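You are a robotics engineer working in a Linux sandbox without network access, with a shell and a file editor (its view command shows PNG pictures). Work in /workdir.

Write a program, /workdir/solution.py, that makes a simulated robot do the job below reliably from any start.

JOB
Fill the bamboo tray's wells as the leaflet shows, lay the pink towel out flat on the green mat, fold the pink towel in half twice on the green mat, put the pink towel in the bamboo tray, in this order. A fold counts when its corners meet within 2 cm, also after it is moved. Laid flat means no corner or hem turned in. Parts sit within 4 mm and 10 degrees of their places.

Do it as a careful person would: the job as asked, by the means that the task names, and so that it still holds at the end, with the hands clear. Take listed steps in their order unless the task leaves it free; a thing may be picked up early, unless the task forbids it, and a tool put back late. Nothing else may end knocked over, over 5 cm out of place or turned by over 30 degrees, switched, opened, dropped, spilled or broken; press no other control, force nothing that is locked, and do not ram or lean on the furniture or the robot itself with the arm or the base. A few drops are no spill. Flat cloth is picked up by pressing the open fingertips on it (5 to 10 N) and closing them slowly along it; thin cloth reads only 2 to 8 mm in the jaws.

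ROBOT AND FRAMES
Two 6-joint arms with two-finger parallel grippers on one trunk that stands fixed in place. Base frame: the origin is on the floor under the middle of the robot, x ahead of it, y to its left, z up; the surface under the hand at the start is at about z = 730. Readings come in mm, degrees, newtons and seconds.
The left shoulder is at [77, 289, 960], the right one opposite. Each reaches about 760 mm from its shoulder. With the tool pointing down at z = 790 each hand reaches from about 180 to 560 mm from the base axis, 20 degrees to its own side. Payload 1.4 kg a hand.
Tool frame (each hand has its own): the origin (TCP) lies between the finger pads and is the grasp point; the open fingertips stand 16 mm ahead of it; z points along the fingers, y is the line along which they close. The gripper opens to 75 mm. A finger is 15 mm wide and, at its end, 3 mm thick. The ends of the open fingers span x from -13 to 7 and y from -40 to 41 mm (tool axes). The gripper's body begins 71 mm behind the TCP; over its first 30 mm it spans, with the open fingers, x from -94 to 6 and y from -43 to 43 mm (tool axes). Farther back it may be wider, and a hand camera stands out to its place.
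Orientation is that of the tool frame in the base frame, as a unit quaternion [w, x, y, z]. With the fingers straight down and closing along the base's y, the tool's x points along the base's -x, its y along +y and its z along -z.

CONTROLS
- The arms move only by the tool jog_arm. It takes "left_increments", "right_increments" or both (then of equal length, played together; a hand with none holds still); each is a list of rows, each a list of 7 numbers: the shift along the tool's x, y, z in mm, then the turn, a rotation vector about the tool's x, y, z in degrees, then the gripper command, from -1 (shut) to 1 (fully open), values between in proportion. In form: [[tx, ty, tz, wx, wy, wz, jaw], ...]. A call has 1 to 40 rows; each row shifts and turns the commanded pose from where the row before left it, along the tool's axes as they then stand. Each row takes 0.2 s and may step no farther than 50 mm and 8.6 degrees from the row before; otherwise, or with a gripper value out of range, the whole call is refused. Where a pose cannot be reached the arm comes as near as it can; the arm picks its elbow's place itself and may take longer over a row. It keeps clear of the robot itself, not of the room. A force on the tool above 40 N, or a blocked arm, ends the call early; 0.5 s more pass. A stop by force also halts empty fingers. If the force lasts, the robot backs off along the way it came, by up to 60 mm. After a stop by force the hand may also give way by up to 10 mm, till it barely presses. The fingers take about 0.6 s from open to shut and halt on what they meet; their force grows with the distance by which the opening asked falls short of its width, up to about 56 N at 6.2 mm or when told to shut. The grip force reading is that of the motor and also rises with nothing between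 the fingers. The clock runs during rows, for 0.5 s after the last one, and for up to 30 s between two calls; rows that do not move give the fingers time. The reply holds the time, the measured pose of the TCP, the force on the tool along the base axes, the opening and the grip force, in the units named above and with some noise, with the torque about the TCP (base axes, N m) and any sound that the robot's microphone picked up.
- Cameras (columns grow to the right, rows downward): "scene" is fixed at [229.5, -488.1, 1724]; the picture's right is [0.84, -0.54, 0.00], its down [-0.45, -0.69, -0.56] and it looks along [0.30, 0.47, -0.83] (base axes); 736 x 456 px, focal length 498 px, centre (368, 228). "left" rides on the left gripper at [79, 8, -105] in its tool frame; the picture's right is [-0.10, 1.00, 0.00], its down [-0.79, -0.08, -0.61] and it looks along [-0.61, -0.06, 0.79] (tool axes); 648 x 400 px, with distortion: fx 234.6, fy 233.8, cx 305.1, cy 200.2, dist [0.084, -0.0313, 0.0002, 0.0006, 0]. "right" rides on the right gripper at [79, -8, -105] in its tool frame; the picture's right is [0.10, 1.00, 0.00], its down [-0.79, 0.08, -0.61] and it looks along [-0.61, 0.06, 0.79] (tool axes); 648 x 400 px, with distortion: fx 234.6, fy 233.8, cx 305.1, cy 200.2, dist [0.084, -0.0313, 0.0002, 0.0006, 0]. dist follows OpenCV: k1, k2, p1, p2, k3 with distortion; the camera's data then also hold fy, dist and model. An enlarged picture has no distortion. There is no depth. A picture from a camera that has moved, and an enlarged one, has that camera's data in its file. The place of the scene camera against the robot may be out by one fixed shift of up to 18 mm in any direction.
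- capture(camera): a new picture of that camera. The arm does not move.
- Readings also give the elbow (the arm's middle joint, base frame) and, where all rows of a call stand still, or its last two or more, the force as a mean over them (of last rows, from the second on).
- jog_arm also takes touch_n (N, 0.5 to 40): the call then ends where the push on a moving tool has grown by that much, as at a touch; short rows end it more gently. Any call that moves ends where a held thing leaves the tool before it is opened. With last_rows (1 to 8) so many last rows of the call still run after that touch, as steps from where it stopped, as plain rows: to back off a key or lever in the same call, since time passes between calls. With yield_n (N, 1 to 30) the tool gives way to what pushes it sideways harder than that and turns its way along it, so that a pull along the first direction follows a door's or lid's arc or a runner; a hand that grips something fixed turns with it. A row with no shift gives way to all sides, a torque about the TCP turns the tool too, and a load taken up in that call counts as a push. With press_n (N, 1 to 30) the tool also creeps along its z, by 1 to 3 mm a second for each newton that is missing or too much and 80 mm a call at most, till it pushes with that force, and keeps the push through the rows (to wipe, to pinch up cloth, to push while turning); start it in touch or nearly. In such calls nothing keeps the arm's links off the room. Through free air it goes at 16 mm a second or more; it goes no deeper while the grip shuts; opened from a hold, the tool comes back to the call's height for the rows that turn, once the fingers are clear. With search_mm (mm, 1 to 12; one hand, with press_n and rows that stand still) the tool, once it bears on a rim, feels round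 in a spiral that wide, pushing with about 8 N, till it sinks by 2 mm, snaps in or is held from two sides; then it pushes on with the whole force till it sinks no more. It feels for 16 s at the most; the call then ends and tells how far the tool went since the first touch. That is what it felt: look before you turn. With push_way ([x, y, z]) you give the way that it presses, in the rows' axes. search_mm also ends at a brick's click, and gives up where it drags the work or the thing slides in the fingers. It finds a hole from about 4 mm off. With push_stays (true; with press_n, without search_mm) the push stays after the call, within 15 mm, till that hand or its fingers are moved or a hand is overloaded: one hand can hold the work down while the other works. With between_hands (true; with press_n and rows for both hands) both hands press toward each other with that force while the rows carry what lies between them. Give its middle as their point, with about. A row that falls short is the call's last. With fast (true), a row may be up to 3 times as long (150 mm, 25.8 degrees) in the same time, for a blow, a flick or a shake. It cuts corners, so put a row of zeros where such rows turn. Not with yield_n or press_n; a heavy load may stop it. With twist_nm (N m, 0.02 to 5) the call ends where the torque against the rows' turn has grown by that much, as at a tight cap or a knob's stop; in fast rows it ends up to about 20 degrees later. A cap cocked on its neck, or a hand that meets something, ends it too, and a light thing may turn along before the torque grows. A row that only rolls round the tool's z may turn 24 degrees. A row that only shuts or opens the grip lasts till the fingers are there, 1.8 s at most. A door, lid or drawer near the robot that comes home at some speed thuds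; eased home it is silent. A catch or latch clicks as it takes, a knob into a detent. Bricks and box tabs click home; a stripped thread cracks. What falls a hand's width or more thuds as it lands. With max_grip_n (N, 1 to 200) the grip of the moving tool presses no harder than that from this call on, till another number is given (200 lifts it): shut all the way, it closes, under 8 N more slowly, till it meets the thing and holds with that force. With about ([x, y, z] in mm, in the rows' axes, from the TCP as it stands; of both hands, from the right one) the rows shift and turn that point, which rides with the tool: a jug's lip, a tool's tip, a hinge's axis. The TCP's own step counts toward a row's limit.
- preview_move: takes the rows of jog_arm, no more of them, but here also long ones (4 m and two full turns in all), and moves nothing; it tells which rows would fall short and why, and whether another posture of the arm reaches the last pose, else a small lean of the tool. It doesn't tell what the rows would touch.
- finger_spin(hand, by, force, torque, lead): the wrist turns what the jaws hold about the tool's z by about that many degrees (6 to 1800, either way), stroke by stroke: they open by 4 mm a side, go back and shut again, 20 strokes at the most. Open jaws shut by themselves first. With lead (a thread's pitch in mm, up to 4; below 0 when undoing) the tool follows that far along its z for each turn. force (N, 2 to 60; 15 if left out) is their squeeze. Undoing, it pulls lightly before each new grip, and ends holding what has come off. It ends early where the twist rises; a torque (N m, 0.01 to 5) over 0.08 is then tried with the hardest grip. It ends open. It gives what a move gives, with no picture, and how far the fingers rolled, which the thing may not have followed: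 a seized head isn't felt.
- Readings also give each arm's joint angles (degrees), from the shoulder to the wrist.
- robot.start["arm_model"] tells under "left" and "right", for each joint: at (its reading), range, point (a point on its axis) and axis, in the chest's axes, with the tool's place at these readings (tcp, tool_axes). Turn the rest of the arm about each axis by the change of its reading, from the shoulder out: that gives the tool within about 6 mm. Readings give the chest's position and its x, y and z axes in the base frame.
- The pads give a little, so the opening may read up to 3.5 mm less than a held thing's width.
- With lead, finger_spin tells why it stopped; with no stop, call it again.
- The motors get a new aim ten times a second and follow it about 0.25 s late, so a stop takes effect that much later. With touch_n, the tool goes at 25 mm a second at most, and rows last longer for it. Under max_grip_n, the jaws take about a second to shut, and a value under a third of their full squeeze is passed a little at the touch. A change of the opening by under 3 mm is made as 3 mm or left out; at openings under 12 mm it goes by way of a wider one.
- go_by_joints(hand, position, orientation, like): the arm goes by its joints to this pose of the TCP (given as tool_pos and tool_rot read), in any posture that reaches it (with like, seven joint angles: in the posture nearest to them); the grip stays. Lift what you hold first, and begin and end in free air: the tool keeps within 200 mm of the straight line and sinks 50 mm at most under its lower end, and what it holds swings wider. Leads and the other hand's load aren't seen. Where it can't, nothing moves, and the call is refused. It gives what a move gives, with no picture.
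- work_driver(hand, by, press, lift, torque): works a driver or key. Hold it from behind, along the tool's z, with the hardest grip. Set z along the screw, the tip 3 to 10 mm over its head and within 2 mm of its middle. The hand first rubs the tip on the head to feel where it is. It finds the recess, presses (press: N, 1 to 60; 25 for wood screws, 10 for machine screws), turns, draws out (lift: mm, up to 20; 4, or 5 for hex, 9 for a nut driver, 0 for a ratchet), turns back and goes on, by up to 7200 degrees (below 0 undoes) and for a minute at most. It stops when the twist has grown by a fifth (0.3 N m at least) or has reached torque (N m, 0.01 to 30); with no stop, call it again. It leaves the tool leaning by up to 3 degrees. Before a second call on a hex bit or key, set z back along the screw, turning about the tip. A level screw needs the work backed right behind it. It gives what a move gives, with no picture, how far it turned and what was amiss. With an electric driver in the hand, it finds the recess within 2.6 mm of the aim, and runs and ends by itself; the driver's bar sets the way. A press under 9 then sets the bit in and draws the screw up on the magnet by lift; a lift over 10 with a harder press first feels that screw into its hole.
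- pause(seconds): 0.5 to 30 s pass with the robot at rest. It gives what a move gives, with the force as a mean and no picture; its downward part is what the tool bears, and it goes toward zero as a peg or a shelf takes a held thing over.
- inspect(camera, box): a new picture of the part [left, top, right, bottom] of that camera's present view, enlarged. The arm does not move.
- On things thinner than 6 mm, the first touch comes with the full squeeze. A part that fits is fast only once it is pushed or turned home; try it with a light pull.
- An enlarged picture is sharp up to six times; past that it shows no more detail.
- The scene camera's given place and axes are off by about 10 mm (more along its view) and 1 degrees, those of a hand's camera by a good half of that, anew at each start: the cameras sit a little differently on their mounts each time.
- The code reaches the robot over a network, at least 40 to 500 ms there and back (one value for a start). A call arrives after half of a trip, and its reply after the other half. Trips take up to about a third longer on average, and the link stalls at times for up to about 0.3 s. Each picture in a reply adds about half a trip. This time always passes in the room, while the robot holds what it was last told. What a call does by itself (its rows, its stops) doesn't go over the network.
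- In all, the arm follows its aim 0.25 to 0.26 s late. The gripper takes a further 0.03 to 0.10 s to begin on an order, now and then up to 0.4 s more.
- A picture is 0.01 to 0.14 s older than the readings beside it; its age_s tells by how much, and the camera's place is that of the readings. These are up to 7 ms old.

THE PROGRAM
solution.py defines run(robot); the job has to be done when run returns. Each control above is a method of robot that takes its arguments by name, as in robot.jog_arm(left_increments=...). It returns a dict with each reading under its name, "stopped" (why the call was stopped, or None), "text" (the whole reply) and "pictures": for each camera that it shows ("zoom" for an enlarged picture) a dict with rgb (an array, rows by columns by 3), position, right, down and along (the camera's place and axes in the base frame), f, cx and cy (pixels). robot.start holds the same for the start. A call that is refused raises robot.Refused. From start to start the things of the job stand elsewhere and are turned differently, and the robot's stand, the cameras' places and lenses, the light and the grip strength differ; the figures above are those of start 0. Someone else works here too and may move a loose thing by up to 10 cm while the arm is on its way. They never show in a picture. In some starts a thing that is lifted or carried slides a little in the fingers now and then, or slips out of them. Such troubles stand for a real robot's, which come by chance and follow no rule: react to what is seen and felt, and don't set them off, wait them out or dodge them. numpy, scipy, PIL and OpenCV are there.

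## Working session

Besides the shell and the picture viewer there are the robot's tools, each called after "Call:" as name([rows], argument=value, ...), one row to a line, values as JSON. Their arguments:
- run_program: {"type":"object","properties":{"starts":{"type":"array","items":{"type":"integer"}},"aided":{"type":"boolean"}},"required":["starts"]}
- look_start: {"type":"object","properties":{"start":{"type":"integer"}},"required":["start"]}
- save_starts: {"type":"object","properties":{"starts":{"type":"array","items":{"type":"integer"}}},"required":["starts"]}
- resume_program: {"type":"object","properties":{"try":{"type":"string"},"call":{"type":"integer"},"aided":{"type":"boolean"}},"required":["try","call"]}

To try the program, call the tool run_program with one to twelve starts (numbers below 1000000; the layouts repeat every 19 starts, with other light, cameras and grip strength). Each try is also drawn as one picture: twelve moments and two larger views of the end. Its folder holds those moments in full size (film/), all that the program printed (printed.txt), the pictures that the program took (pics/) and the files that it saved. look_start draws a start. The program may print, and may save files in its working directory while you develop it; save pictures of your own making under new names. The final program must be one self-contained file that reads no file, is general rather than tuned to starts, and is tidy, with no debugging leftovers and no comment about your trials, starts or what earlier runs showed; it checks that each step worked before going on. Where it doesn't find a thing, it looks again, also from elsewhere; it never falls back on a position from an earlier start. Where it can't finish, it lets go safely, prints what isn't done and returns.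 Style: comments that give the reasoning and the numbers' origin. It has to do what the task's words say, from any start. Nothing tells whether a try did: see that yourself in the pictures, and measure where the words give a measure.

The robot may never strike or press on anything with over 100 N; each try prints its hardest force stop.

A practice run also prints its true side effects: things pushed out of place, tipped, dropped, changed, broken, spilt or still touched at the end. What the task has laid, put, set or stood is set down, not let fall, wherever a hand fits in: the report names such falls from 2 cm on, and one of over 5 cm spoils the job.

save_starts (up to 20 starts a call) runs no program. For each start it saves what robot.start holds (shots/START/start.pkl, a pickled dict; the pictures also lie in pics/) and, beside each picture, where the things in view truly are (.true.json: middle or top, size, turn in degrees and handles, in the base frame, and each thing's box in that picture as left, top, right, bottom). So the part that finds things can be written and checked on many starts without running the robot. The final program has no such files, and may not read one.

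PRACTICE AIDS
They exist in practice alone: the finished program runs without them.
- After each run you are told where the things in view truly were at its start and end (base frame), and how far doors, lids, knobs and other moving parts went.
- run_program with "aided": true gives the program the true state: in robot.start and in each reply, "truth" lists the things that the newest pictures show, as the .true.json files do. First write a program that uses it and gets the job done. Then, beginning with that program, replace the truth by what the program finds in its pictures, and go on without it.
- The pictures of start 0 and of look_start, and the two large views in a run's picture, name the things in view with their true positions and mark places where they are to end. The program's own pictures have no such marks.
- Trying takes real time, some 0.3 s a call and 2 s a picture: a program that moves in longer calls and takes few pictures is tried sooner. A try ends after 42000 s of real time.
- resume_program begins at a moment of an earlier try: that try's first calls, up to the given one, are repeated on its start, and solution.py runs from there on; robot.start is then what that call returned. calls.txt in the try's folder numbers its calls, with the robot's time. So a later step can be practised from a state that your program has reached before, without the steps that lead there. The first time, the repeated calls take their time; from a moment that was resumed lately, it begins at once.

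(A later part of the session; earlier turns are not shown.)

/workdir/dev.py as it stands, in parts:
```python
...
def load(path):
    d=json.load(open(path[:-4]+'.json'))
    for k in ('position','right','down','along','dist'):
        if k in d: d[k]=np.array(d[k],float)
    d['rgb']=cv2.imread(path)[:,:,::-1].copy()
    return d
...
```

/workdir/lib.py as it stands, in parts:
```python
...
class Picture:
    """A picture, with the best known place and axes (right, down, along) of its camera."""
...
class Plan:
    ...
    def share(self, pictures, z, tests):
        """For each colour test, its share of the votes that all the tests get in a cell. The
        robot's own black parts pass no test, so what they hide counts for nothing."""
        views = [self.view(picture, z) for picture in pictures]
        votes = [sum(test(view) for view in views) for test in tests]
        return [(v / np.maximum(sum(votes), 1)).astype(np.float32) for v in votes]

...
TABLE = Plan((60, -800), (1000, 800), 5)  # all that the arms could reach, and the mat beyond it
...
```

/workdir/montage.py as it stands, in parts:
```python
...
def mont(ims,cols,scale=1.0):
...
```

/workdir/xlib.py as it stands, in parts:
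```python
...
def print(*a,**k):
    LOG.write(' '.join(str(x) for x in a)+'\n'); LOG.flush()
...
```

```bash
cd /workdir; cat p1_base.py p2_see.py
```

```text
import math

import cv2
import numpy as np
from scipy import ndimage

# ---------------------------------------------------------------------------------------------
# Geometry. Millimetres, degrees and newtons; base frame unless a name says otherwise.
# ---------------------------------------------------------------------------------------------

HANDS = ("left", "right")
X, Y, Z = np.eye(3)
MAT_Z = 730.0  # the table's height, from the job's text
TIP_AHEAD = 16.0  # the fingertips stand this far ahead of the TCP, from the job's text


class Trouble(Exception):
    """A step that cannot be finished; the text says why."""


def vec(*numbers):
    return np.array(numbers, float)


def length(v):
    return np.linalg.norm(v, axis=-1)


def unit(v):
    return v / (length(v)[..., None] + 1e-9)


def at_height(point, z):
    return vec(point[0], point[1], z)


def bearing(v):
    return math.degrees(math.atan2(v[1], v[0]))


def toward(angle):
    return vec(math.cos(math.radians(angle)), math.sin(math.radians(angle)), 0)


def wrap(angle, period=360.0):
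    return (angle + period / 2) % period - period / 2


def ramp(x, zero, one):
    """0 at `zero`, 1 at `one`, linear between and flat outside."""
    return np.clip((x - zero) / (one - zero), 0, 1)


def turn(rotation_vector):
    return cv2.Rodrigues(np.radians(np.asarray(rotation_vector, float)))[0]


def turn_vector(rotation):
    """Inverse of turn(), for turns of less than half a circle."""
    axis = (rotation - rotation.T)[[2, 0, 1], [1, 2, 0]] / 2
    return unit(axis) * math.degrees(math.atan2(length(axis), (np.trace(rotation) - 1) / 2))


def from_quaternion(q):
    angle = 2 * math.atan2(length(vec(*q[1:])), q[0])
    return turn(unit(vec(*q[1:])) * math.degrees(angle))


def attitude(heading, pitch=0.0, roll=0.0):
    """Tool axes with the fingers down and the hand's camera looking toward `heading`; then the
    fingertips are swung forward by `pitch` and toward the tool's +y by `roll`."""
    return turn(Z * heading) @ turn(Y * -pitch) @ turn(X * roll) @ np.diag([-1.0, 1.0, -1.0])


def leaning(rotation, way, angle):
    """`rotation` with the fingertips swung by `angle` toward the level direction `way`."""
    return turn(np.cross(unit(at_height(way, 0)), Z) * angle) @ rotation


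def to_base(pose, points):
    """Points given in a flat frame (x, y, yaw) on the table, in the base frame."""
    return np.asarray(points, float) @ turn(Z * pose[2]).T + at_height(pose, 0)


def from_base(pose, points):
    return (np.asarray(points, float) - at_height(pose, 0)) @ turn(Z * pose[2])


# ---------------------------------------------------------------------------------------------
# The arms. The links are the distances between the joint points of robot.start["arm_model"].
# ---------------------------------------------------------------------------------------------

ARM_BASE = {"left": vec(60, 300, 960), "right": vec(60, -300, 960)}
SHOULDER_OUT, UPPER_ARM, FOREARM, WRIST_LINK = 20.0, 264.0, vec(-60, 0, 245), 74.0
WRIST_TO_TCP = vec(44, 0, 166.2)
CAMERA_AT = {"left": vec(79, 8, -105), "right": vec(79, -8, -105)}
# The joints' ranges less a few degrees for the calibration offsets. The elbow is straight at 14
# degrees and is kept well short of that, where the arm would be weak along its length.
JOINT_LOW = vec(-135, -80, 26, -85, -80, -113)
JOINT_HIGH = vec(135, 110, 160, 85, 80, 113)


def forward(hand, q):
    """The TCP's place and axes at these joint angles."""
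    axes = turn(Z * q[0])
    place = ARM_BASE[hand] + axes[:, 0] * SHOULDER_OUT
    for angle, link in zip(q[1:4], (Z * UPPER_ARM, FOREARM, Z * WRIST_LINK)):
        axes = axes @ turn(Y * angle)
        place = place + axes @ link
    axes = axes @ turn(X * q[4]) @ turn(Z * q[5])
    return place + axes @ WRIST_TO_TCP, axes


def inverse(hand, place, axes):
    """Joint angles for a pose, elbow up; a pose too far away gives a straight elbow."""
    wrist = place - axes @ WRIST_TO_TCP - ARM_BASE[hand]
    yaw = bearing(wrist)
    m = turn(Z * -yaw) @ axes
    pitch = math.atan2(m[0, 2], m[2, 2]) % (2 * math.pi)
    out = math.hypot(wrist[0], wrist[1]) - SHOULDER_OUT - WRIST_LINK * math.sin(pitch)
    up = wrist[2] - WRIST_LINK * math.cos(pitch)
    forearm = math.hypot(FOREARM[0], FOREARM[2])
    bend = math.acos(max(-1, min(1, (out**2 + up**2 - UPPER_ARM**2 - forearm**2)
                                 / (2 * UPPER_ARM * forearm))))
    shoulder = math.atan2(out, up) - math.atan2(forearm * math.sin(bend),
                                                UPPER_ARM + forearm * math.cos(bend))
    elbow = bend - math.atan2(FOREARM[0], FOREARM[2])
    side, roll = math.asin(max(-1, min(1, -m[1, 2]))), math.atan2(m[1, 0], m[1, 1])
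    return vec(yaw, *np.degrees([shoulder, elbow, pitch - shoulder - elbow, side, roll]))


def joint_room(q):
    """Degrees to the nearest joint limit; below zero the pose is out of reach."""
    return float(np.minimum(q - JOINT_LOW, JOINT_HIGH - q).min())


# ---------------------------------------------------------------------------------------------
# Pictures and colours
# ---------------------------------------------------------------------------------------------

class Picture:
    """A picture, with the best known place and axes (right, down, along) of its camera."""

    def __init__(self, data, hand=None):
        self.rgb = cv2.GaussianBlur(np.asarray(data["rgb"], np.float32), (0, 0), 0.6)
        self.focal = vec(data["f"], data.get("fy", data["f"]))
        self.centre = vec(data["cx"], data["cy"])
        self.dist = data.get("dist")
        u, _, vt = np.linalg.svd(np.stack([data["right"], data["down"], data["along"]], 1))
        self.place, self.axes = vec(*data["position"]), u @ vt
        self.hand = hand
        self.size = vec(self.rgb.shape[1], self.rgb.shape[0])

    def project(self, points):
        """Pixels of the points; what is behind or far beside the camera lands off the picture."""
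        local = (points - self.place) @ self.axes
        xy = local[..., :2] / np.maximum(local[..., 2:], 1e-3)
        if self.dist is not None:
            k1, k2 = self.dist[:2]
            r2 = np.minimum((xy**2).sum(-1, keepdims=True), 2.9)  # the polynomial folds beyond
            xy = xy * (1 + k1 * r2 + k2 * r2**2)
        return np.clip(xy * self.focal + self.centre, -1e4, 1e4)

    def rays(self, pixels):
        xy = seen = (np.asarray(pixels, float) - self.centre) / self.focal
        if self.dist is not None:
            k1, k2 = self.dist[:2]
            for _ in range(8):
                r2 = np.minimum((xy**2).sum(-1, keepdims=True), 2.9)
                xy = seen / (1 + k1 * r2 + k2 * r2**2)
        return unit(xy @ self.axes[:, :2].T + self.axes[:, 2])

    def on_level(self, pixels, z):
        """Where the pixels' rays meet the height z."""
        rays = self.rays(pixels)
        return self.place + rays * (z - self.place[2]) / np.minimum(rays[..., 2:], -1e-3)

    def holds(self, pixels, margin=2):
        return ((pixels > margin) & (pixels < self.size - 1 - margin)).all(-1)

    def sample(self, pixels):
        """Colours at an array of pixels (two leading axes); black off the picture."""
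        pixels = pixels.astype(np.float32)
        return cv2.remap(self.rgb, pixels[..., 0], pixels[..., 1], cv2.INTER_LINEAR)

    def colours(self, points):
        return self.sample(self.project(points))


def chroma(rgb):
    """ln(R/G), ln(B/G) and brightness. The ratios hardly change with the light: about
    (-0.3, -0.07) on the mat, (0.25, -0.5) on bamboo, (0.4, 0.13) on the towel and (0, -0.06) on
    the table, each give or take 0.08. The 6 added tames the grain in dark places."""
    rgb = rgb + 6
    return np.log(rgb[..., 0] / rgb[..., 1]), np.log(rgb[..., 2] / rgb[..., 1]), rgb.max(-1)


def is_mat(rgb):
    red, blue, light = chroma(rgb)
    return ramp(red, -0.07, -0.16) * ramp(blue, 0.25, 0.12) * ramp(light, 22, 40)


def is_wood(rgb):
    red, blue, light = chroma(rgb)
    return ramp(red, 0.03, 0.12) * ramp(blue, -0.2, -0.32) * ramp(light, 18, 32)


def is_pale(rgb):
    red, blue, light = chroma(rgb)
    return ramp(abs(red), 0.16, 0.1) * ramp(abs(blue + 0.07), 0.25, 0.17) * ramp(light, 60, 95)


def is_pink(rgb):
    red, blue, light = chroma(rgb)
    return (ramp(red, 0.08, 0.18) * ramp(blue, -0.14, -0.05) * ramp(red - blue, -0.08, 0.02)
            * ramp(light, 22, 36))


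def gain(brighter, darker):
    return brighter.sum(-1) / (darker.sum(-1) + 1)


def mat_border(inside, outside):
    return is_mat(inside) * is_pale(outside) * ramp(gain(outside, inside), 1.05, 1.25)


def tray_border(inside, outside):
    return is_wood(inside) * np.maximum(is_mat(outside), is_pale(outside))


def well_border(inside, outside):
    return (is_wood(outside) * ramp(gain(outside, inside), 1.12, 1.4)
            * ramp(chroma(inside)[1], -0.05, -0.2))


def find_borders(picture, pixels, normals, reach, border):
    """Searches along each outward normal, `reach` pixels either way, for the sharpest step whose
    two sides suit `border`. Gives which were found and how far out, to a part of a pixel."""
    steps = np.arange(-math.ceil(reach.max()) - 4, math.ceil(reach.max()) + 4.1, 0.5)
    line = picture.sample(pixels[:, None] + normals[:, None] * steps[None, :, None])
    inside, outside = (line[:, 2:-14] + line[:, 4:-12]) / 2, (line[:, 14:-2] + line[:, 12:-4]) / 2
    steps = steps[8:-8]
    suits = border(inside, outside) * (abs(steps) <= reach[:, None])
    slope = ((line[:, 9:-7] - line[:, 7:-9]) * unit(outside - inside)).sum(-1)
    score = suits * np.maximum(slope, 0) * (1 - 0.3 * abs(steps) / reach[:, None])
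    best, rows = np.clip(score.argmax(1), 1, len(steps) - 2), np.arange(len(pixels))
    before, peak, after = (slope[rows, best + k] for k in (-1, 0, 1))
    shift = np.clip(0.5 * (before - after) / np.minimum(before - 2 * peak + after, -1e-6), -1, 1)
    return (suits[rows, best] > 0.4) & (score[rows, best] > 0), steps[best] + 0.5 * shift


def outline_normals(picture, outline):
    """Pixels and outward unit normals of outline rows (point, tangent, inward direction)."""
    pixels = picture.project(outline[:, 0])
    tangent = picture.project(outline[:, 0] + outline[:, 1]) - pixels
    inward = picture.project(outline[:, 0] + outline[:, 2]) - pixels
    normals = unit(tangent[:, ::-1] * (-1, 1))
    return pixels, normals * np.where((normals * inward).sum(1) > 0, -1, 1)[:, None]


class Plan:
    """A grid on the table. Rows run along x and columns along y."""

    def __init__(self, low, high, cell):
        self.low, self.cell = vec(*low[:2]), cell
        xs, ys = (np.arange(low[k], high[k], cell) for k in (0, 1))
        self.xy = np.stack(np.meshgrid(xs, ys, indexing="ij"), -1)

    def points(self, z):
        return np.concatenate([self.xy, np.full(self.xy.shape[:2] + (1,), z)], -1)

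    def view(self, picture, z):
        return picture.colours(self.points(z))

    def share(self, pictures, z, tests):
        """For each colour test, its share of the votes that all the tests get in a cell. The
        robot's own black parts pass no test, so what they hide counts for nothing."""
        views = [self.view(picture, z) for picture in pictures]
        votes = [sum(test(view) for view in views) for test in tests]
        return [(v / np.maximum(sum(votes), 1)).astype(np.float32) for v in votes]

    def best_placement(self, layers, radius, yaws):
        """The (x, y, yaw) at which a pattern fits best, and its score in square millimetres.
        `layers` pairs a map with a function of (u, v) that weighs it around that place."""
        offsets = np.arange(-(radius // self.cell), radius // self.cell + 1) * self.cell
        dx, dy = np.meshgrid(offsets, offsets, indexing="ij")
        best = (None, -np.inf)
        for yaw in yaws:
            c, s, _ = toward(yaw)
            u, v = c * dx + s * dy, c * dy - s * dx
            score = sum(cv2.filter2D(layer, -1, weight(u, v).astype(np.float32),
                                     borderType=cv2.BORDER_CONSTANT) for layer, weight in layers)
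            cell = np.unravel_index(score.argmax(), score.shape)
            if score[cell] * self.cell**2 > best[1]:
                best = (vec(*self.xy[cell], yaw), score[cell] * self.cell**2)
        return best


def in_box(u, v, half_u, half_v):
    return 1.0 * ((abs(u) <= half_u) & (abs(v) <= half_v))


# ---------------------------------------------------------------------------------------------
# The mat and the tray, as measured in enlarged pictures. The tray's frame has u along the row of
# wells, from the first to the square one, and v from its middle toward the wells.
# ---------------------------------------------------------------------------------------------

MAT_HALF = (300.0, 440.0)
TRAY_HALF = (100.0, 165.0)
TRAY_FLOOR_Z, TRAY_RIM_Z, RACK_Z = 735.0, 749.0, 755.5  # the rack is the strip with the wells
RACK_FROM_V, WELL_V = 107.0, 136.0
WELL_U = (-77.5, -37.5, 2.5, 42.5, 80.7)
WELL_RADIUS, SQUARE_WELL_HALF = 16.8, 13.5
LEAFLET_HALF = 210.0


def straight(start, end, inward, spacing):
    start, end = vec(*start), vec(*end)
    count = max(2, int(length(end - start) / spacing))
    points = start + (end - start) * (np.arange(count)[:, None] + 0.5) / count
    return np.stack(np.broadcast_arrays(points, unit(end - start), vec(*inward)), 1)


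def circle(centre, radius, count):
    out = np.array([toward(a) for a in np.arange(count) * 360 / count])
    return np.stack([centre + radius * out, np.cross(Z, out), -out], 1)


def mat_outline():
    u, v = MAT_HALF
    return np.vstack([straight((s * u, -v, MAT_Z), (s * u, v, MAT_Z), -s * X, 10) for s in (-1, 1)]
                     + [straight((-u, s * v, MAT_Z), (u, s * v, MAT_Z), -s * Y, 10)
                        for s in (-1, 1)])


def tray_outline(eye):
    """From outside a wall its foot bounds the tray in the picture, from inside its top does."""
    u, v = TRAY_HALF
    parts = []
    for s in (-1, 1):
        rim, rack = (MAT_Z, MAT_Z) if s * eye[0] > u else (TRAY_RIM_Z, RACK_Z)
        parts += [straight((s * u, -v + 2, rim), (s * u, RACK_FROM_V - 12, rim), -s * X, 8),
                  straight((s * u, RACK_FROM_V + 2, rack), (s * u, v - 2, rack), -s * X, 5)]
        z = MAT_Z if s * eye[1] > v else RACK_Z if s > 0 else TRAY_RIM_Z
        parts.append(straight((2 - u, s * v, z), (u - 2, s * v, z), -s * Y, 6))
    return np.vstack(parts)


def wells_outline():
    parts = [circle(vec(u, WELL_V, RACK_Z), WELL_RADIUS, 20) for u in WELL_U[:4]]
    centre, half = vec(WELL_U[4], WELL_V, RACK_Z), SQUARE_WELL_HALF
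    for out, along in ((X, Y), (-X, Y), (Y, X), (-Y, X)):
        middle = centre + half * out
        parts.append(straight(middle - 11 * along, middle + 11 * along, -out, 4))
    return np.vstack(parts)


def placed(outline, pose):
    moved = outline @ turn(Z * pose[2]).T
    moved[:, 0, :2] += pose[:2]
    return moved


TABLE = Plan((60, -800), (1000, 800), 5)  # all that the arms could reach, and the mat beyond it


def find_mat(pictures):
    """The rectangle that holds all the green and as little bare table as may be."""
    mat, pale, _, _ = TABLE.share(pictures, MAT_Z, (is_mat, is_pale, is_wood, is_pink))
    pose, _ = TABLE.best_placement([(mat - 0.3 * pale, lambda u, v: in_box(u, v, *MAT_HALF))],
                                   550, range(-20, 21, 2))
    seen = (mat * in_box(*from_base(pose, TABLE.points(0))[..., :2].transpose(2, 0, 1), *MAT_HALF))
    return pose if seen.sum() * TABLE.cell**2 > 0.3 * 4 * np.prod(MAT_HALF) else None


def find_tray(pictures):
    """The tray's rectangle: bamboo within, mat or table around. Which end has the wells is
    left open."""
    mat, pale, wood, _ = TABLE.share(pictures, 742, (is_mat, is_pale, is_wood, is_pink))
    half_u, half_v = TRAY_HALF

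    def within(u, v):
        return in_box(u, v, half_u, half_v)

    def around(u, v):
        return in_box(u, v, half_u + 30, half_v + 30) - within(u, v)

    pose, score = TABLE.best_placement(
        [(wood - mat - 0.5 * pale, within), (mat + 0.5 * pale - wood, around)],
        240, range(0, 180, 3))
    return pose if score > 0.45 * 4 * half_u * half_v else None


def find_leaflet(pictures):
    """The foot of the standing leaflet: mat before it, and beyond it (+u) paper instead."""
    mat, pale, wood, _ = TABLE.share(pictures, MAT_Z, (is_mat, is_pale, is_wood, is_pink))
    green = cv2.morphologyEx(mat, cv2.MORPH_CLOSE, np.ones((3, 3)))
    before_far_edge = ndimage.binary_fill_holes(cv2.dilate(green, np.ones((1, 110))) > 0.5)
    paper = (pale + 0.3 * wood - mat) * before_far_edge
    pose, score = TABLE.best_placement(
        [(green, lambda u, v: in_box(u + 17.5, v, 15, LEAFLET_HALF)),
         (paper.astype(np.float32), lambda u, v: in_box(u - 17.5, v, 15, LEAFLET_HALF))],
        230, range(-40, 41, 2))
    return pose if score > 0.5 * 120 * LEAFLET_HALF else None


def find_fingertips(pictures):
    """Pixels of the two open fingertips in pictures of one and the same part of a hand camera's
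    view. The fingers stay put while the room moves, so only they are dark in all of them."""
    light = cv2.GaussianBlur(np.max([p.rgb.max(-1) for p in pictures], 0), (0, 0), 1.0)
    finger = np.percentile(light[-40:], 15)
    labels, _ = ndimage.label(light < finger + 0.45 * (np.median(light[:60]) - finger))
    tips = []
    middle = light.shape[1] // 2
    for columns in (slice(0, middle), slice(middle, None)):
        bottom = labels[-3, columns]
        if not bottom.any():
            return None
        rows, cols = np.nonzero(labels[:, columns] == np.bincount(bottom[bottom > 0]).argmax())
        tips.append((columns.start + cols[rows < rows.min() + 4].mean(), rows.min() - 0.5))
    return np.array(tips) if min(tip[1] for tip in tips) > 5 else None


# ---------------------------------------------------------------------------------------------
# Calibration. The readings are degrees off and the cameras sit up to 2 cm off their places, so
# one Kalman filter follows these errors together with the mat and the tray. Every picture adds
# the edges it shows.
# ---------------------------------------------------------------------------------------------

class Calibration:
    # Per hand: joint offsets, the camera's shift and turn on its mount, and the joints' play at
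    # the latest picture. The spreads are those that fitting many views of the mat gives.
    SPREAD = vec(1, 1, 1, 1.2, 2, 3, 7, 7, 12, 0.6, 0.6, 0.6, 0.1, 0.12, 0.15, 0.25, 0.25, 0.25)
    FIRST = {"left": 0, "right": 18}
    MAT, TRAY = slice(36, 39), slice(39, 42)
    # The corner of an open fingertip that shows uppermost in the hand's camera, in tool axes.
    TIPS = np.array([(7.0, -39.0, 15.0), (7.0, 39.0, 15.0)])

    def __init__(self, start):
        self.state = np.zeros(42)
        self.cov = np.diag(np.r_[self.SPREAD, self.SPREAD, np.ones(6)] ** 2)
        self.mount = {}
        for hand in HANDS:
            camera = Picture(start["pictures"][hand])
            axes = from_quaternion(start[hand + "_tool_rot"])
            self.mount[hand] = ((camera.place - start[hand + "_tool_pos"]) @ axes,
                                axes.T @ camera.axes)

    @property
    def mat(self):
        return self.state[self.MAT]

    @property
    def tray(self):
        return self.state[self.TRAY]

    def offsets(self, hand, state=None):
        mine = (self.state if state is None else state)[self.FIRST[hand]:]
        return mine[:6] + mine[12:18]

    def camera_in_tool(self, hand, state=None):
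        mine = (self.state if state is None else state)[self.FIRST[hand]:]
        place, axes = self.mount[hand]
        return place + axes @ mine[6:9], axes @ turn(mine[9:12])

    def take(self, data, hand):
        """A Picture from a hand's camera, with the joint angles that its stated place implies."""
        picture = Picture(data, hand)
        place, axes = self.mount[hand]
        tool = picture.axes @ axes.T
        picture.joints = inverse(hand, picture.place - tool @ place, tool)
        self.pose(picture)
        return picture

    def pose(self, picture, state=None):
        """Gives the picture the camera and tool pose that the state implies."""
        picture.tool = forward(picture.hand, picture.joints + self.offsets(picture.hand, state))
        place, axes = self.camera_in_tool(picture.hand, state)
        picture.place = picture.tool[0] + picture.tool[1] @ place
        picture.axes = picture.tool[1] @ axes

    def forget(self, part, spread, value=None):
        """Starts a part of the state afresh, with no ties to the rest."""
        self.cov[part, :] = self.cov[:, part] = 0
        self.cov[part, part] = np.diag(vec(*spread) ** 2)
        if value is not None:
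            self.state[part] = value

    def _slopes(self, picture, state, measure):
        """A measure of the picture and its derivatives by the state."""
        first = self.FIRST[picture.hand]
        self.pose(picture, state)
        value = measure(state)
        slopes = np.zeros((len(value), len(state)))
        for k in [*range(first, first + 12), *range(36, 42)]:
            nudged = state.copy()
            nudged[k] += 0.01
            self.pose(picture, nudged)
            slopes[:, k] = (measure(nudged) - value) / 0.01
        slopes[:, first + 12:first + 18] = slopes[:, first:first + 6]
        self.pose(picture, state)
        return value, slopes

    def fit_fingertips(self, picture, tips):
        """Places the camera on its mount so that the fingertips show where they were seen."""
        def misfit(_):
            return (picture.project(picture.tool[0] + self.TIPS @ picture.tool[1].T) - tips).ravel()

        state, prior = self.state.copy(), np.linalg.inv(self.cov)
        noise = 0.4 * picture.focal[0] / 140  # 0.4 mm at the fingertips' distance
        for _ in range(4):
            value, slopes = self._slopes(picture, state, misfit)
            cov = np.linalg.inv(prior + slopes.T @ slopes / noise**2)
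            state -= cov @ (slopes.T @ value / noise**2 + prior @ (state - self.state))
        change = state - self.state
        if change @ prior @ change > 40:
            return False
        self.state, self.cov = state, cov
        return True

    def observe(self, picture):
        """Fits the outlines of the mat, the tray and the wells to the picture, and keeps what
        that teaches if it is plausible. Gives how many points of each outline fitted."""
        first = self.FIRST[picture.hand]
        self.forget(slice(first + 12, first + 18), self.SPREAD[12:], 0)
        state, cov, prior = self.state.copy(), self.cov, np.linalg.inv(self.cov)
        zoom = picture.focal[0] / 235
        fitted = np.zeros(3, int)
        for widest in (45, 25, 12, 6, 3, 3):
            self.pose(picture, state)
            outlines = [mat_outline(), tray_outline(from_base(state[self.TRAY], picture.place)),
                        wells_outline()]
            kinds = np.repeat(range(3), [len(o) for o in outlines])

            def rows(s):
                return np.vstack([placed(o, s[part]) for o, part
                                  in zip(outlines, (self.MAT, self.TRAY, self.TRAY))])

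            pixels, normals = outline_normals(picture, rows(state))
            _, slopes = self._slopes(
                picture, state, lambda s: (picture.project(rows(s)[:, 0]) * normals).sum(1))
            spread = np.sqrt(((slopes @ self.cov) * slopes).sum(1))
            reach = np.clip(3.5 * spread, 3, widest * zoom)
            # The wells look alike, so they wait until the search cannot stray to the next one.
            usable = picture.holds(pixels, 4) & ((kinds < 2) | (widest <= 6))
            found, shift = np.zeros(len(kinds), bool), np.zeros(len(kinds))
            for kind, border in enumerate((mat_border, tray_border, well_border)):
                some = usable & (kinds == kind)
                if some.any():
                    found[some], shift[some] = find_borders(picture, pixels[some], normals[some],
                                                            reach[some], border)
            slopes, shift, step = slopes[found], shift[found], np.zeros(len(state))
            scale = np.maximum(reach[found] / 6, 0.6 * math.sqrt(zoom))
            for softer in (4, 2, 1, 1):
                # Neighbouring points err together, hence 1.5 pixels a point though each is good
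                # to 0.2. Points far off the fit (shadows, things in front) count for little.
                weight = 1 / (1 + ((shift - slopes @ step) / (softer * scale)) ** 2) / (2.2 * zoom)
                cov = np.linalg.inv(prior + slopes.T @ (slopes * weight[:, None]))
                step = cov @ (slopes.T @ (weight * shift) - prior @ (state - self.state))
            state += step
            close = abs(shift - slopes @ step) < 1.0 * math.sqrt(zoom)
            fitted = np.bincount(kinds[found][close], minlength=3)
        change = state - self.state
        note("observe", picture.hand, fitted, found.sum(), round(change @ prior @ change, 1))  # DEV
        if change @ prior @ change < 60 and fitted.sum() >= 0.7 * found.sum():
            self.state, self.cov = state, (cov + cov.T) / 2
        else:
            fitted[:] = 0
        self.pose(picture)
        return fitted
```

```bash
cd /workdir; cat p3_move.py devhead.py build.py dev.py
```

```text
# ---------------------------------------------------------------------------------------------
# Moving. All poses here are true ones; the calibration turns them into the robot's own.
# ---------------------------------------------------------------------------------------------

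# How far friction leaves each joint behind its command, measured on moves through free air.
LAG = vec(0.1, 0.3, 0.3, 0.8, 0.6, 0.8)
ROW_SECONDS, ROWS_A_CALL = 0.2, 40
FULL_OPENING = 75.0
# The hand's bulk in tool axes, from the job's text: fingertips, the corners of the gripper's
# body with its rails, the camera, and the wrist's motors.
HAND_POINTS = np.array(
    [(x, y, 16) for x in (-13, 7) for y in (-12, 12)]
    + [(x, y, z) for x in (-94, 6) for y in (-55, 55) for z in (-71, -101)]
    + [(x, y, z) for x in (62, 102) for y in (-28, 28) for z in (-85, -128)]
    + [(-44 + x, y, -180) for x, y in ((-70, 0), (70, 0), (0, -70), (0, 70))], float)


def eased(count):
    """`count` fractions up to 1 that speed up over the first two rows and slow down over the last
    three, so that the soft joints do not overshoot and what hangs in the hand does not swing."""
    k = np.arange(count)
    speed = np.minimum(1, np.minimum((k + 1) / 2.5, (count - k) / 3.5))
    return np.cumsum(speed) / speed.sum()


class Rig:
    """The robot, with what is known about it and the table."""

    def __init__(self, robot):
        self.robot = robot
        self.calibration = Calibration(robot.start)
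        self.leaflet = None
        self.joints, self.width, self.jaw, self.aim = {}, {}, {}, {}
        self._read(robot.start)
        for hand in HANDS:
            self.aim[hand] = self.joints[hand]
            self.jaw[hand] = min(self.width[hand] + 0.5, FULL_OPENING)

    def _read(self, reply):
        self.reply = reply
        for hand in HANDS:
            if hand + "_tool_pos" in reply:
                self.joints[hand] = inverse(hand, vec(*reply[hand + "_tool_pos"]),
                                            from_quaternion(reply[hand + "_tool_rot"]))
                self.width[hand] = reply[hand + "_width"]

    def pose(self, hand):
        return forward(hand, self.joints[hand] + self.calibration.offsets(hand))

    def joints_for(self, hand, place, axes):
        return inverse(hand, place, axes) - self.calibration.offsets(hand)

    def room(self, hand, place, axes):
        """How freely the hand can take this pose: the least of its joints' room (degrees) and of
        a fifth of its distance (mm) from the leaflet and the robot's trunk. Below zero it can't."""
        points = place + HAND_POINTS @ axes.T
        # The beam that carries the arms ends 135 mm ahead of the base axis and below z = 900.
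        gaps = [np.maximum(points[:, 0] - 150, points[:, 2] - 910).min(),
                points[4:, 2].min() - MAT_Z - 8]
        if self.leaflet is not None:
            # It leans back by about 25 degrees and is 265 mm high; 15 mm are kept from it.
            u, v, z = from_base(self.leaflet, points).T
            gaps.append(np.max([0.4 * (z - MAT_Z) - u, abs(v) - LEAFLET_HALF,
                                z - MAT_Z - 265], 0).min() - 15)
        return min(joint_room(self.joints_for(hand, place, axes)), min(gaps) / 5)

    def _rows(self, hand, joint_rows, openings):
        """jog_arm rows that lead the joints through these angles. Each joint is commanded ahead
        by its lag, to the side that it moves to."""
        before = self.joints[hand]
        lead = np.clip(self.aim[hand] - before, -1.8 * LAG, 1.8 * LAG)
        place, axes = forward(hand, before + lead)
        rows = []
        for q, opening in zip(joint_rows, openings):
            step = q - before
            settle = np.where(step * lead > 0, 3.0, 0.25)  # degrees of travel to take up the lag
            lead = lead + (LAG * np.sign(step) - lead) * (1 - np.exp(-abs(step) / settle))
            new_place, new_axes = forward(hand, q + lead)
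            rows.append([*((new_place - place) @ axes), *turn_vector(axes.T @ new_axes),
                         2 * opening / FULL_OPENING - 1])
            before, place, axes = q, new_place, new_axes
        self.aim[hand], self.jaw[hand] = before + lead, openings[-1]
        return [[round(float(number), 4) for number in row] for row in rows]

    def play(self, joint_rows, openings=None, rest=0, **options):
        """Runs rows of joint angles for one hand or both, then `rest` still rows. `openings`
        gives a hand's opening in mm, as one number or one for each row. True if nothing stopped it."""
        rows = {}
        for hand, qs in joint_rows.items():
            opening = np.broadcast_to((openings or {}).get(hand, self.jaw[hand]), len(qs))
            rows[hand] = self._rows(hand, [*qs] + [qs[-1]] * rest,
                                    [*opening] + [opening[-1]] * rest)
        for first in range(0, len(qs) + rest, ROWS_A_CALL):
            self._read(self.robot.jog_arm(**{hand + "_increments": some[first:first + ROWS_A_CALL]
                                             for hand, some in rows.items()}, **options))
            if self.reply["stopped"]:
                for hand in rows:
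                    self.aim[hand] = self.joints[hand]
                return False
        return True

    def move(self, paths, speed=150.0, openings=None, rest=0, **options):
        """Leads one hand or both in straight lines through lists of poses, equally many for each.
        `speed` is in mm a second; turning by a degree takes as long as going 5 mm."""
        keys = {hand: [self.pose(hand), *poses] for hand, poses in paths.items()}
        legs = np.max([[max(length(b[0] - a[0]), 5 * length(turn_vector(a[1].T @ b[1])), 1e-3)
                        for a, b in zip(poses, poses[1:])] for poses in keys.values()], 0)
        steady = legs.sum() / (speed * ROW_SECONDS)
        count = math.ceil(steady + min(2.2, 2 * steady))
        phases = np.interp(eased(count) * legs.sum(), np.r_[0, np.cumsum(legs)],
                           range(len(legs) + 1))
        joint_rows = {hand: [] for hand in keys}
        for hand, poses in keys.items():
            for phase in phases:
                leg = min(int(phase), len(legs) - 1)
                (a, a_axes), (b, b_axes), part = poses[leg], poses[leg + 1], phase - leg
                q = self.joints_for(hand, a + part * (b - a),
                                    a_axes @ turn(part * turn_vector(a_axes.T @ b_axes)))
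                if joint_room(q) < min(-3, joint_room(self.joints[hand]) - 1):
                    note("out of reach", hand, a + part * (b - a), q)  # DEV
                    raise Trouble(f"the way is out of the {hand} arm's reach")
                joint_rows[hand].append(q)
        return self.play(joint_rows, openings, rest, **options)

    def travel(self, goals, openings=None, rest=1):
        """Takes empty hands to poses by their joints, which always stays within reach, lifted
        where the arc between would dip below the lower of its ends."""
        goal = {hand: self.joints_for(hand, *pose) for hand, pose in goals.items()}
        count = 3
        while True:
            joint_rows, longest = {}, 0
            for hand, q in goal.items():
                start = self.joints[hand]
                floor = min(forward(hand, start)[0][2], forward(hand, q)[0][2], 900)
                poses, joint_rows[hand] = [forward(hand, start)], []
                for part in eased(count):
                    row = start + part * (q - start)
                    place, axes = forward(hand, row)
                    if place[2] < floor - 1:
                        row = inverse(hand, at_height(place, floor), axes)
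                    joint_rows[hand].append(row)
                    poses.append(forward(hand, row))
                longest = max([longest] + [max(length(b[0] - a[0]) / 44,
                                               length(turn_vector(a[1].T @ b[1])) / 6.8)
                                           for a, b in zip(poses, poses[1:])])
            if longest <= 1:  # rows stay short of jog_arm's limits, with the lead added
                break
            count += 1
        if not self.play(joint_rows, openings, rest):
            raise Trouble("an arm was stopped on its way: " + self.reply["stopped"])

    def settle(self, goals, within=1.0, tries=4):
        """Corrects until the readings put the fingertips within so many mm of their goals."""
        for _ in range(tries):
            off = {hand: pose for hand, pose in goals.items()
                   if length(self.pose(hand)[0] - pose[0]) > within}
            if not off:
                return
            self.move(off, speed=60)

    def shift(self, offsets, speed=100.0, **options):
        """Moves hands by offsets, without turning them."""
        return self.move({hand: [(self.pose(hand)[0] + offset, self.pose(hand)[1])]
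                          for hand, offset in offsets.items()}, speed, **options)

    def grip(self, openings, **options):
        """Only opens or shuts: each hand goes through its openings (mm), one a row."""
        openings = {hand: np.atleast_1d(some) for hand, some in openings.items()}
        return self.play({hand: [self.joints[hand]] * len(some) for hand, some in openings.items()},
                         openings, **options)

    def snap(self, hand, box=None):
        """A picture from a hand's camera; with `box`, that part of it enlarged."""
        if box is None:
            data = self.robot.capture(camera=hand)["pictures"][hand]
        else:
            data = self.robot.inspect(camera=hand, box=[int(b) for b in box])["pictures"]["zoom"]
        return self.calibration.take(data, hand)

    def look(self, hand):
        """A whole picture, placed by the edges it shows."""
        picture = self.snap(hand)
        picture.fitted = self.calibration.observe(picture)
        keep("look", picture)  # DEV
        return picture

    def close_up(self, picture, points, margin):
        """An enlarged picture of the points, from where the whole `picture` was just taken."""
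        pixels = picture.project(np.asarray(points))
        low = np.clip(pixels.min(0) - margin, 0, picture.size - 40)
        high = np.clip(pixels.max(0) + margin, low + 40, picture.size)
        close = self.snap(picture.hand, [*low, *high])
        keep("close", close)  # DEV
        return close


# ---------------------------------------------------------------------------------------------
# The first look round
# ---------------------------------------------------------------------------------------------

SIDE = {"left": 1, "right": -1}
TIPS_BOX = (195, 110, 415, 246)  # holds both open fingertips wherever the camera sits on its mount
# Views for the left hand, mirrored for the right: place, heading, pitch and roll. They are high
# above the table, on its near half, and differ in every joint so that the offsets show.
SURVEY_VIEWS = (((260, 210, 1000), 0, 8, 0), ((330, 330, 990), -50, 10, 12),
                ((300, 170, 960), 35, 5, -12), ((370, 260, 930), -10, 12, 0))
SPARE_VIEWS = (((300, 480, 1000), -20, 12, 0), ((380, 180, 1020), 60, 15, 0))


def mirrored(hand, place, heading, pitch, roll):
    s = SIDE[hand]
    return vec(*place) * (1, s, 1), attitude(s * heading, pitch, s * roll)


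def rest_pose(hand):
    """Above the near edge of the table on the hand's own side, out of the other's way."""
    return mirrored(hand, (250, 400, 980), 10, 5, 0)


def fit_tray(rig, pictures):
    """Finds the tray anew in the pictures and fits it to them. The end with the wells is the one
    at which more of their rims fit."""
    calibration = rig.calibration
    pose = find_tray(pictures)
    if pose is None:
        return False
    before, fits = (calibration.state, calibration.cov), []
    for yaw in (pose[2], pose[2] - 180):
        calibration.state, calibration.cov = before[0].copy(), before[1].copy()
        calibration.forget(calibration.TRAY, (15, 15, 4), (pose[0], pose[1], yaw))
        fitted = sum(calibration.observe(picture) for picture in pictures)
        fits.append((fitted[2], calibration.state, calibration.cov))
    fits.sort(key=lambda fit: -fit[0])
    note("tray", pose, [fit[0] for fit in fits])  # DEV
    found = fits[0][0] > 30 + 1.5 * fits[1][0]
    calibration.state, calibration.cov = fits[0][1:] if found else before
    for picture in pictures:
        calibration.pose(picture)
    return found


def survey(rig):
    """Calibrates both hands and finds the mat, the tray and the leaflet. Gives the pictures."""
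    calibration = rig.calibration
    pictures, tip_views, uncalibrated = [], {hand: [] for hand in HANDS}, set(HANDS)
    for number, view in enumerate(SURVEY_VIEWS + SPARE_VIEWS, 1):
        rig.travel({hand: mirrored(hand, *view) for hand in HANDS},
                   {hand: FULL_OPENING for hand in HANDS}, rest=2)
        for hand in HANDS:
            pictures.append(rig.snap(hand))
            if hand in uncalibrated:
                tip_views[hand].append(rig.snap(hand, TIPS_BOX))
        if number < len(SURVEY_VIEWS):
            continue
        for hand in sorted(uncalibrated):
            tips = find_fingertips(tip_views[hand])
            if tips is not None and calibration.fit_fingertips(tip_views[hand][-1], tips):
                uncalibrated.remove(hand)
        for picture in pictures:
            calibration.pose(picture)
        mat = find_mat(pictures)
        note("mat", mat, uncalibrated)  # DEV
        if uncalibrated or mat is None:
            continue
        calibration.forget(calibration.MAT, (15, 15, 2), mat)
        if fit_tray(rig, pictures):
            rig.leaflet = find_leaflet(pictures)
            for picture in pictures: keep("survey", picture)  # DEV
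            return pictures
    raise Trouble("the fingertips, the mat or the tray could not be made out")
import pickle as _pk, time as _time, os as _os, traceback as _tb, copy as _copy
import numpy as _np
_np.set_printoptions(suppress=True, linewidth=200, precision=1)
_LOG=open('log.txt','w'); _KEPT=[]; _STATES={}; _D={'n':0,'t':0,'truth':None,'rig':None,'t0':_time.time()}
def note(*a):
    _LOG.write(f"#{_D['n']} {_D['t']:.0f}s "+' '.join(str(round(x,1)) if isinstance(x,float) else str(x) for x in a)+'\n'); _LOG.flush()
def keep(tag,picture,**extra):
    d={k:v for k,v in picture.__dict__.items() if k!='rgb'}
    d.update(extra); d.update(tag=tag,n=_D['n'],truth=_D['truth'],rgb=picture.rgb.round().astype('uint8'))
    import cv2
    d['rgb']=cv2.imencode('.png',d['rgb'])[1]
    if _D['rig'] is not None: d['state']=_D['rig'].calibration.state.copy()
    _KEPT.append(d)
def truth(name,key='centre'):
    for t in _D['truth'] or []:
        if t['name']==name and key in t: return _np.array(t[key])
class Proxy:
    def __init__(s,robot): s._r=robot; s.start=robot.start; s.Refused=robot.Refused; _D['truth']=robot.start.get('truth')
    def __getattr__(s,name):
        f=getattr(s._r,name)
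        def call(**k):
            if _D['rig'] is not None:
                _STATES[_D['n']]=_copy.deepcopy({a:b for a,b in _D['rig'].__dict__.items() if a not in('robot','reply','calibration')}|{'cal':_D['rig'].calibration.__dict__})
            _D['n']+=1; r=f(**k); _D['t']=r.get('t',_D['t'])
            if r.get('truth'):
                old={(t['name'],'centre' in t):t for t in _D['truth'] or []}; old.update({(t['name'],'centre' in t):t for t in r['truth']}); _D['truth']=list(old.values())
            if name not in('capture','inspect'):
                extra=[l[:170] for l in r['text'].split('\n') if not l.startswith(('left_','right_','chest','t:','right joints','left joints'))]
                hs=[h for h in('left','right') if h+'_increments' in k]
                note('  jog',len(k.get(hs[0]+'_increments')) if hs else name,{a:b for a,b in k.items() if 'incr' not in a} or '',*[f"{h[0]} {r[h+'_tool_pos']} F{r[h+'_ft_force']} w{r[h+'_width']} g{r[h+'_gripper_force']}" for h in hs],extra or '')
            return r
        return call
def scene(rig,tag='scene',P=None,rad=300):
    if P is None: d=rig.robot.capture(camera='scene')['pictures']['scene']; rig.scene0={k:v for k,v in d.items() if k!='rgb'}
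    else:
        c=rig.scene0; dd=_np.array(P,float)-c['position']; z=dd@c['along']; u=c['cx']+c['f']*(dd@c['right'])/z; v=c['cy']+c['f']*(dd@c['down'])/z; r=c['f']*rad/z
        u=min(max(u,20),716); v=min(max(v,20),436)
        d=rig.robot.inspect(camera='scene',box=[int(x) for x in(max(0,u-r),max(0,v-r*.62),min(736,u+r),min(456,v+r*.62))])['pictures']['zoom']
    keep(tag,Picture(d))
def make_rig(robot,resume=None):
    robot=Proxy(robot)
    if resume is None:
        rig=Rig(robot); rig.scene0={k:v for k,v in robot.start['pictures']['scene'].items() if k!='rgb'}
    else:
        st=_pk.load(open(f'/workdir/runs/{resume[0]}/states.pkl','rb'))[resume[1]]
        rig=Rig.__new__(Rig); rig.calibration=Calibration.__new__(Calibration); rig.calibration.__dict__.update(st.pop('cal')); rig.__dict__.update(st); rig.robot=robot; _D['n']=resume[1]
        rig._read(robot.start)
    _D['rig']=rig; return rig
def finish():
    if _D['rig'] is not None: _STATES[_D['n']]=_copy.deepcopy({a:b for a,b in _D['rig'].__dict__.items() if a not in('robot','reply','calibration')}|{'cal':_D['rig'].calibration.__dict__})
    note('real time',_time.time()-_D['t0']); _pk.dump(_KEPT,open('kept.pkl','wb')); _pk.dump(_STATES,open('states.pkl','wb'))
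import sys,glob,re
mode=sys.argv[1] if len(sys.argv)>1 else 'dev'
parts=sorted(glob.glob('p[1-8]_*.py'))
body=''.join(open(p).read() for p in parts)
if mode=='final':
    src=open('p0_doc.py').read()+body+open('p9_run.py').read()
    src=''.join(l for l in src.splitlines(True) if not l.rstrip().endswith('# DEV'))
else:
    src=open('devhead.py').read()+body+open('p9_run.py' if mode=='dev' else mode).read()
    src+='''
_run=run
def run(robot):
    try: _run(robot)
    except Exception: note(_tb.format_exc()); raise
    finally: finish()
'''
open('solution.py','w').write(src); compile(src,'solution.py','exec')
open('lib.py','w').write('def note(*a):\n    if VERBOSE[0]: print(*a)\nVERBOSE=[0]\ndef keep(*a,**k): pass\n'+body)
import json,numpy as np,cv2,glob,os,pickle
from montage import mont
def load(path):
    d=json.load(open(path[:-4]+'.json'))
    for k in ('position','right','down','along','dist'):
        if k in d: d[k]=np.array(d[k],float)
    d['rgb']=cv2.imread(path)[:,:,::-1].copy()
    return d
def proj(c,P):
    P=np.asarray(P,float)-c['position']
    x=P@c['right'];y=P@c['down'];z=P@c['along']
    x=x/z;y=y/z
    if 'dist' in c:
        k1,k2,p1,p2,k3=c['dist'];r2=x*x+y*y
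        s=1+k1*r2+k2*r2*r2+k3*r2**3
        x,y=x*s+2*p1*x*y+p2*(r2+2*x*x),y*s+p1*(r2+2*y*y)+2*p2*x*y
    return np.stack([c['cx']+c['f']*x,c['cy']+c.get('fy',c['f'])*y],-1)
def back(c,uv,z):
    uv=np.asarray(uv,float)
    d=((uv[...,0:1]-c['cx'])/c['f'])*c['right']+((uv[...,1:2]-c['cy'])/c['f'])*c['down']+c['along']
    return c['position']+d*((z-c['position'][2])/d[...,2:3])
def ortho(c,x0,x1,y0,y1,z,res):
    xs=np.arange(x1,x0,-res);ys=np.arange(y1,y0,-res)
    P=np.stack(np.broadcast_arrays(xs[:,None],ys[None,:],z),-1).astype(float)
    uv=proj(c,P).astype(np.float32)
    return cv2.remap(c['rgb'],uv[...,0],uv[...,1],cv2.INTER_LINEAR)
def save(name,rgb): cv2.imwrite('/workdir/v/'+name+'.png',np.ascontiguousarray(rgb[:,:,::-1]))
```

```bash
cd /workdir; cat exp.py; ls runs; ls runs/007_start28; grep -v jog runs/007_start28/log.txt | head -30; cat montage.py
```

```text
def run(robot):
    rig=make_rig(robot)
    survey(rig); c=rig.calibration
    note('RESULT mat',c.mat,truth('green mat','top'),'tray',c.tray,truth('bamboo tray'),truth('bamboo tray','yaw'),'leaflet',rig.leaflet,truth('leaflet'),truth('leaflet','yaw'))
    note('state',c.state[:12],c.state[18:30])
    rig.travel({'left':rest_pose('left')})
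    for k in range(3):
        g=(to_base(c.tray,[(-40,20,870),(60,100,860),(0,-60,850)][k]),attitude((0,30,-20)[k]))
        rig.travel({'right':g}); e=[rig.pose('right')[0]-g[0]]
        for i in range(3): rig.move({'right':[g]},60); e.append(rig.pose('right')[0]-g[0])
        for i in range(3):
            g=(g[0]-8*Z,g[1]); rig.move({'right':[g]},60); e.append(rig.pose('right')[0]-g[0])
        note('RESULT settle',*e)
        a=rig.pose('right')[0]; rig.look('right'); note('RESULT look moved',rig.pose('right')[0]-a, c.tray)
002_start4
003_start0
003_start4
005_start15
006_start13
007_start1
007_start22
007_start24
007_start28
007_start6
007_start8
calls.txt
film
film.png
kept.pkl
log.txt
pics
printed.txt
solution.py
states.pkl
#20 15s mat [495. 150. -20.] set()
#20 15s observe left [ 9 64  0] 103 5.4
#20 15s observe right [12 60  4] 138 3.3
#20 15s observe left [ 8 20  2] 90 12.6
#20 15s observe right [13 63  5] 160 3.5
#20 15s observe left [10  8  0] 43 0.3
#20 15s observe right [ 7 74  1] 139 15.7
#20 15s observe left [ 6 41  0] 68 12.3
#20 15s observe right [ 6 57  0] 97 16.7
#20 15s observe left [ 8 60 74] 198 5.9
#20 15s observe right [ 8 84  3] 156 6.5
#20 15s observe left [ 7 21  0] 80 10.4
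#20 15s observe right [13 60  2] 160 10.8
#20 15s observe left [ 8 10  0] 47 1.6
#20 15s observe right [10 85 84] 220 7.3
#20 15s observe left [ 7 38 52] 134 8.5
#20 15s observe right [10 36  6] 125 5.4
#20 15s tray [ 405. -305.   84.] [np.int64(210), np.int64(0)]
#20 15s RESULT mat [470.8 128.1 -22.4] [510.  15. 730.] tray [ 398.3 -312.   -93.6] [ 400. -305.  743.] -90.0 leaflet [ 645. -135.   -4.] [ 716. -114.  863.] -92.0
#20 15s state [-0.2 -1.  -0.3  2.6 -0.1 -3.   0.7  3.2 12.1 -0.3  0.2  0.1] [ 0.2  1.3  0.4  0.2  1.6 -2.5  7.7 -1.1 -9.8  0.2 -0.1  0.1]
#28 27s RESULT settle [-0.7 -0.  -0.1] [ 0.1  0.1 -0.8] [ 0.5 -0.1 -0.6] [-1.2  0.5 -0.9] [ 0.1 -0.2 -0. ] [0.7 0.4 0. ] [-0.1 -0.1 -0.7]
#29 27s observe right [ 5 29  7] 114 20.5
#29 27s RESULT look moved [0. 0. 0.] [ 398.3 -312.   -93.6]
#36 35s RESULT settle [-1.5 -0.5 -0.1] [ 2.1 -1.2 -0.1] [-1.4 -0.2 -3.2] [ 0.1  0.4 -0.2] [ 0.  -0.4 -1.4] [-0.5 -0.  -0.3] [-1.5 -0.1 -1.7]
#37 35s observe right [ 6 29  6] 98 46.7
#37 35s RESULT look moved [0. 0. 0.] [ 398.3 -312.   -93.6]
#44 43s RESULT settle [ 0.4  1.2 -1.4] [-0.9  0.6  0.8] [0.4 0.3 0.6] [ 0.3 -0.4 -1.2] [-1.   0.6 -0.2] [-0.7 -0.2 -0.6] [ 0.1  0.4 -0.5]
#45 43s observe right [ 7 42  5] 88 13.1
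#45 43s RESULT look moved [0. 0. 0.] [ 398.3 -312.   -93.6]
#45 43s real time 49.8
import sys,pickle,numpy as np,cv2
def mont(ims,cols,scale=1.0):
    ims=[cv2.resize(i,None,fx=scale,fy=scale,interpolation=cv2.INTER_AREA if scale<1 else cv2.INTER_CUBIC) for i in ims]
    h=max(i.shape[0] for i in ims);w=max(i.shape[1] for i in ims)
    rows=(len(ims)+cols-1)//cols
    o=np.zeros((rows*h,cols*w,3),np.uint8)
    for k,i in enumerate(ims):
        o[(k//cols)*h:(k//cols)*h+i.shape[0],(k%cols)*w:(k%cols)*w+i.shape[1]]=i
    return o
```

```bash
cd /workdir; cat > kv.py <<'EOF'
"""kept.pkl viewer: kv.py run [sel] [cols] [width]; sel = tag names or indices (comma list, a:b ranges)"""
import sys,pickle,glob,numpy as np,cv2
import lib
from montage import mont
def folder(s):
    g=sorted(glob.glob('/workdir/runs/*'+s)) if not s[0].isdigit() or '_' not in s else sorted(glob.glob('/workdir/runs/'+s))
    return g[-1]
def kept(s):
    out=[]
    for d in pickle.load(open(folder(s)+'/kept.pkl','rb')):
        p=lib.Picture.__new__(lib.Picture); p.__dict__.update(d); p.rgb=cv2.imdecode(d['rgb'],1).astype(np.float32); out.append(p)
    return out
def u8(a): return np.ascontiguousarray(np.clip(a,0,255).astype(np.uint8))
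def save(name,rgb): cv2.imwrite('/workdir/v/'+name+'.png',u8(rgb)[:,:,::-1])
def tr(p,name,key='centre'):
    for t in p.truth or []:
        if t['name']==name and key in t: return np.array(t[key])
def label(im,text):
    im=u8(im); cv2.putText(im,text,(4,16),0,0.55,(0,0,0),3); cv2.putText(im,text,(4,16),0,0.55,(255,255,0),1); return im
def select(K,sel):
    idx=[]
    for s in sel.split(','):
        if ':' in s: idx+=list(range(len(K)))[slice(*[int(x) if x else None for x in s.split(':')])]
        elif s.lstrip('-').isdigit(): idx.append(int(s)%len(K))
        else: idx+=[i for i,p in enumerate(K) if p.tag.startswith(s)]
    return sorted(set(idx))
if __name__=='__main__':
    K=kept(sys.argv[1])
    if len(sys.argv)<3: print(' '.join(f'{i}:{p.tag}#{p.n}' for i,p in enumerate(K))); sys.exit()
    idx=select(K,sys.argv[2]); cols=int(sys.argv[3]) if len(sys.argv)>3 else 3; w=int(sys.argv[4]) if len(sys.argv)>4 else 500
    save('a',mont([label(cv2.resize(K[i].rgb,None,fx=w/K[i].rgb.shape[1],fy=w/K[i].rgb.shape[1],interpolation=cv2.INTER_AREA),f'{i} {K[i].tag} #{K[i].n}') for i in idx],cols))
EOF
python build.py exp.py; python kv.py 007_start28; python kv.py 007_start28 survey 4 400
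cat > t8.py <<'EOF'
from kv import *
K=[p for p in kept('007_start28') if p.tag=='survey']
sh=lib.TABLE.share(K,730,(lib.is_mat,lib.is_pale,lib.is_wood,lib.is_pink))
save('b',mont([np.dstack([s[::-1,::-1]*255]*3).astype('uint8') for s in sh],2,1.5))
EOF
python t8.py
```

```text
0:survey#20 1:survey#20 2:survey#20 3:survey#20 4:survey#20 5:survey#20 6:survey#20 7:survey#20 8:look#29 9:look#37 10:look#45
```

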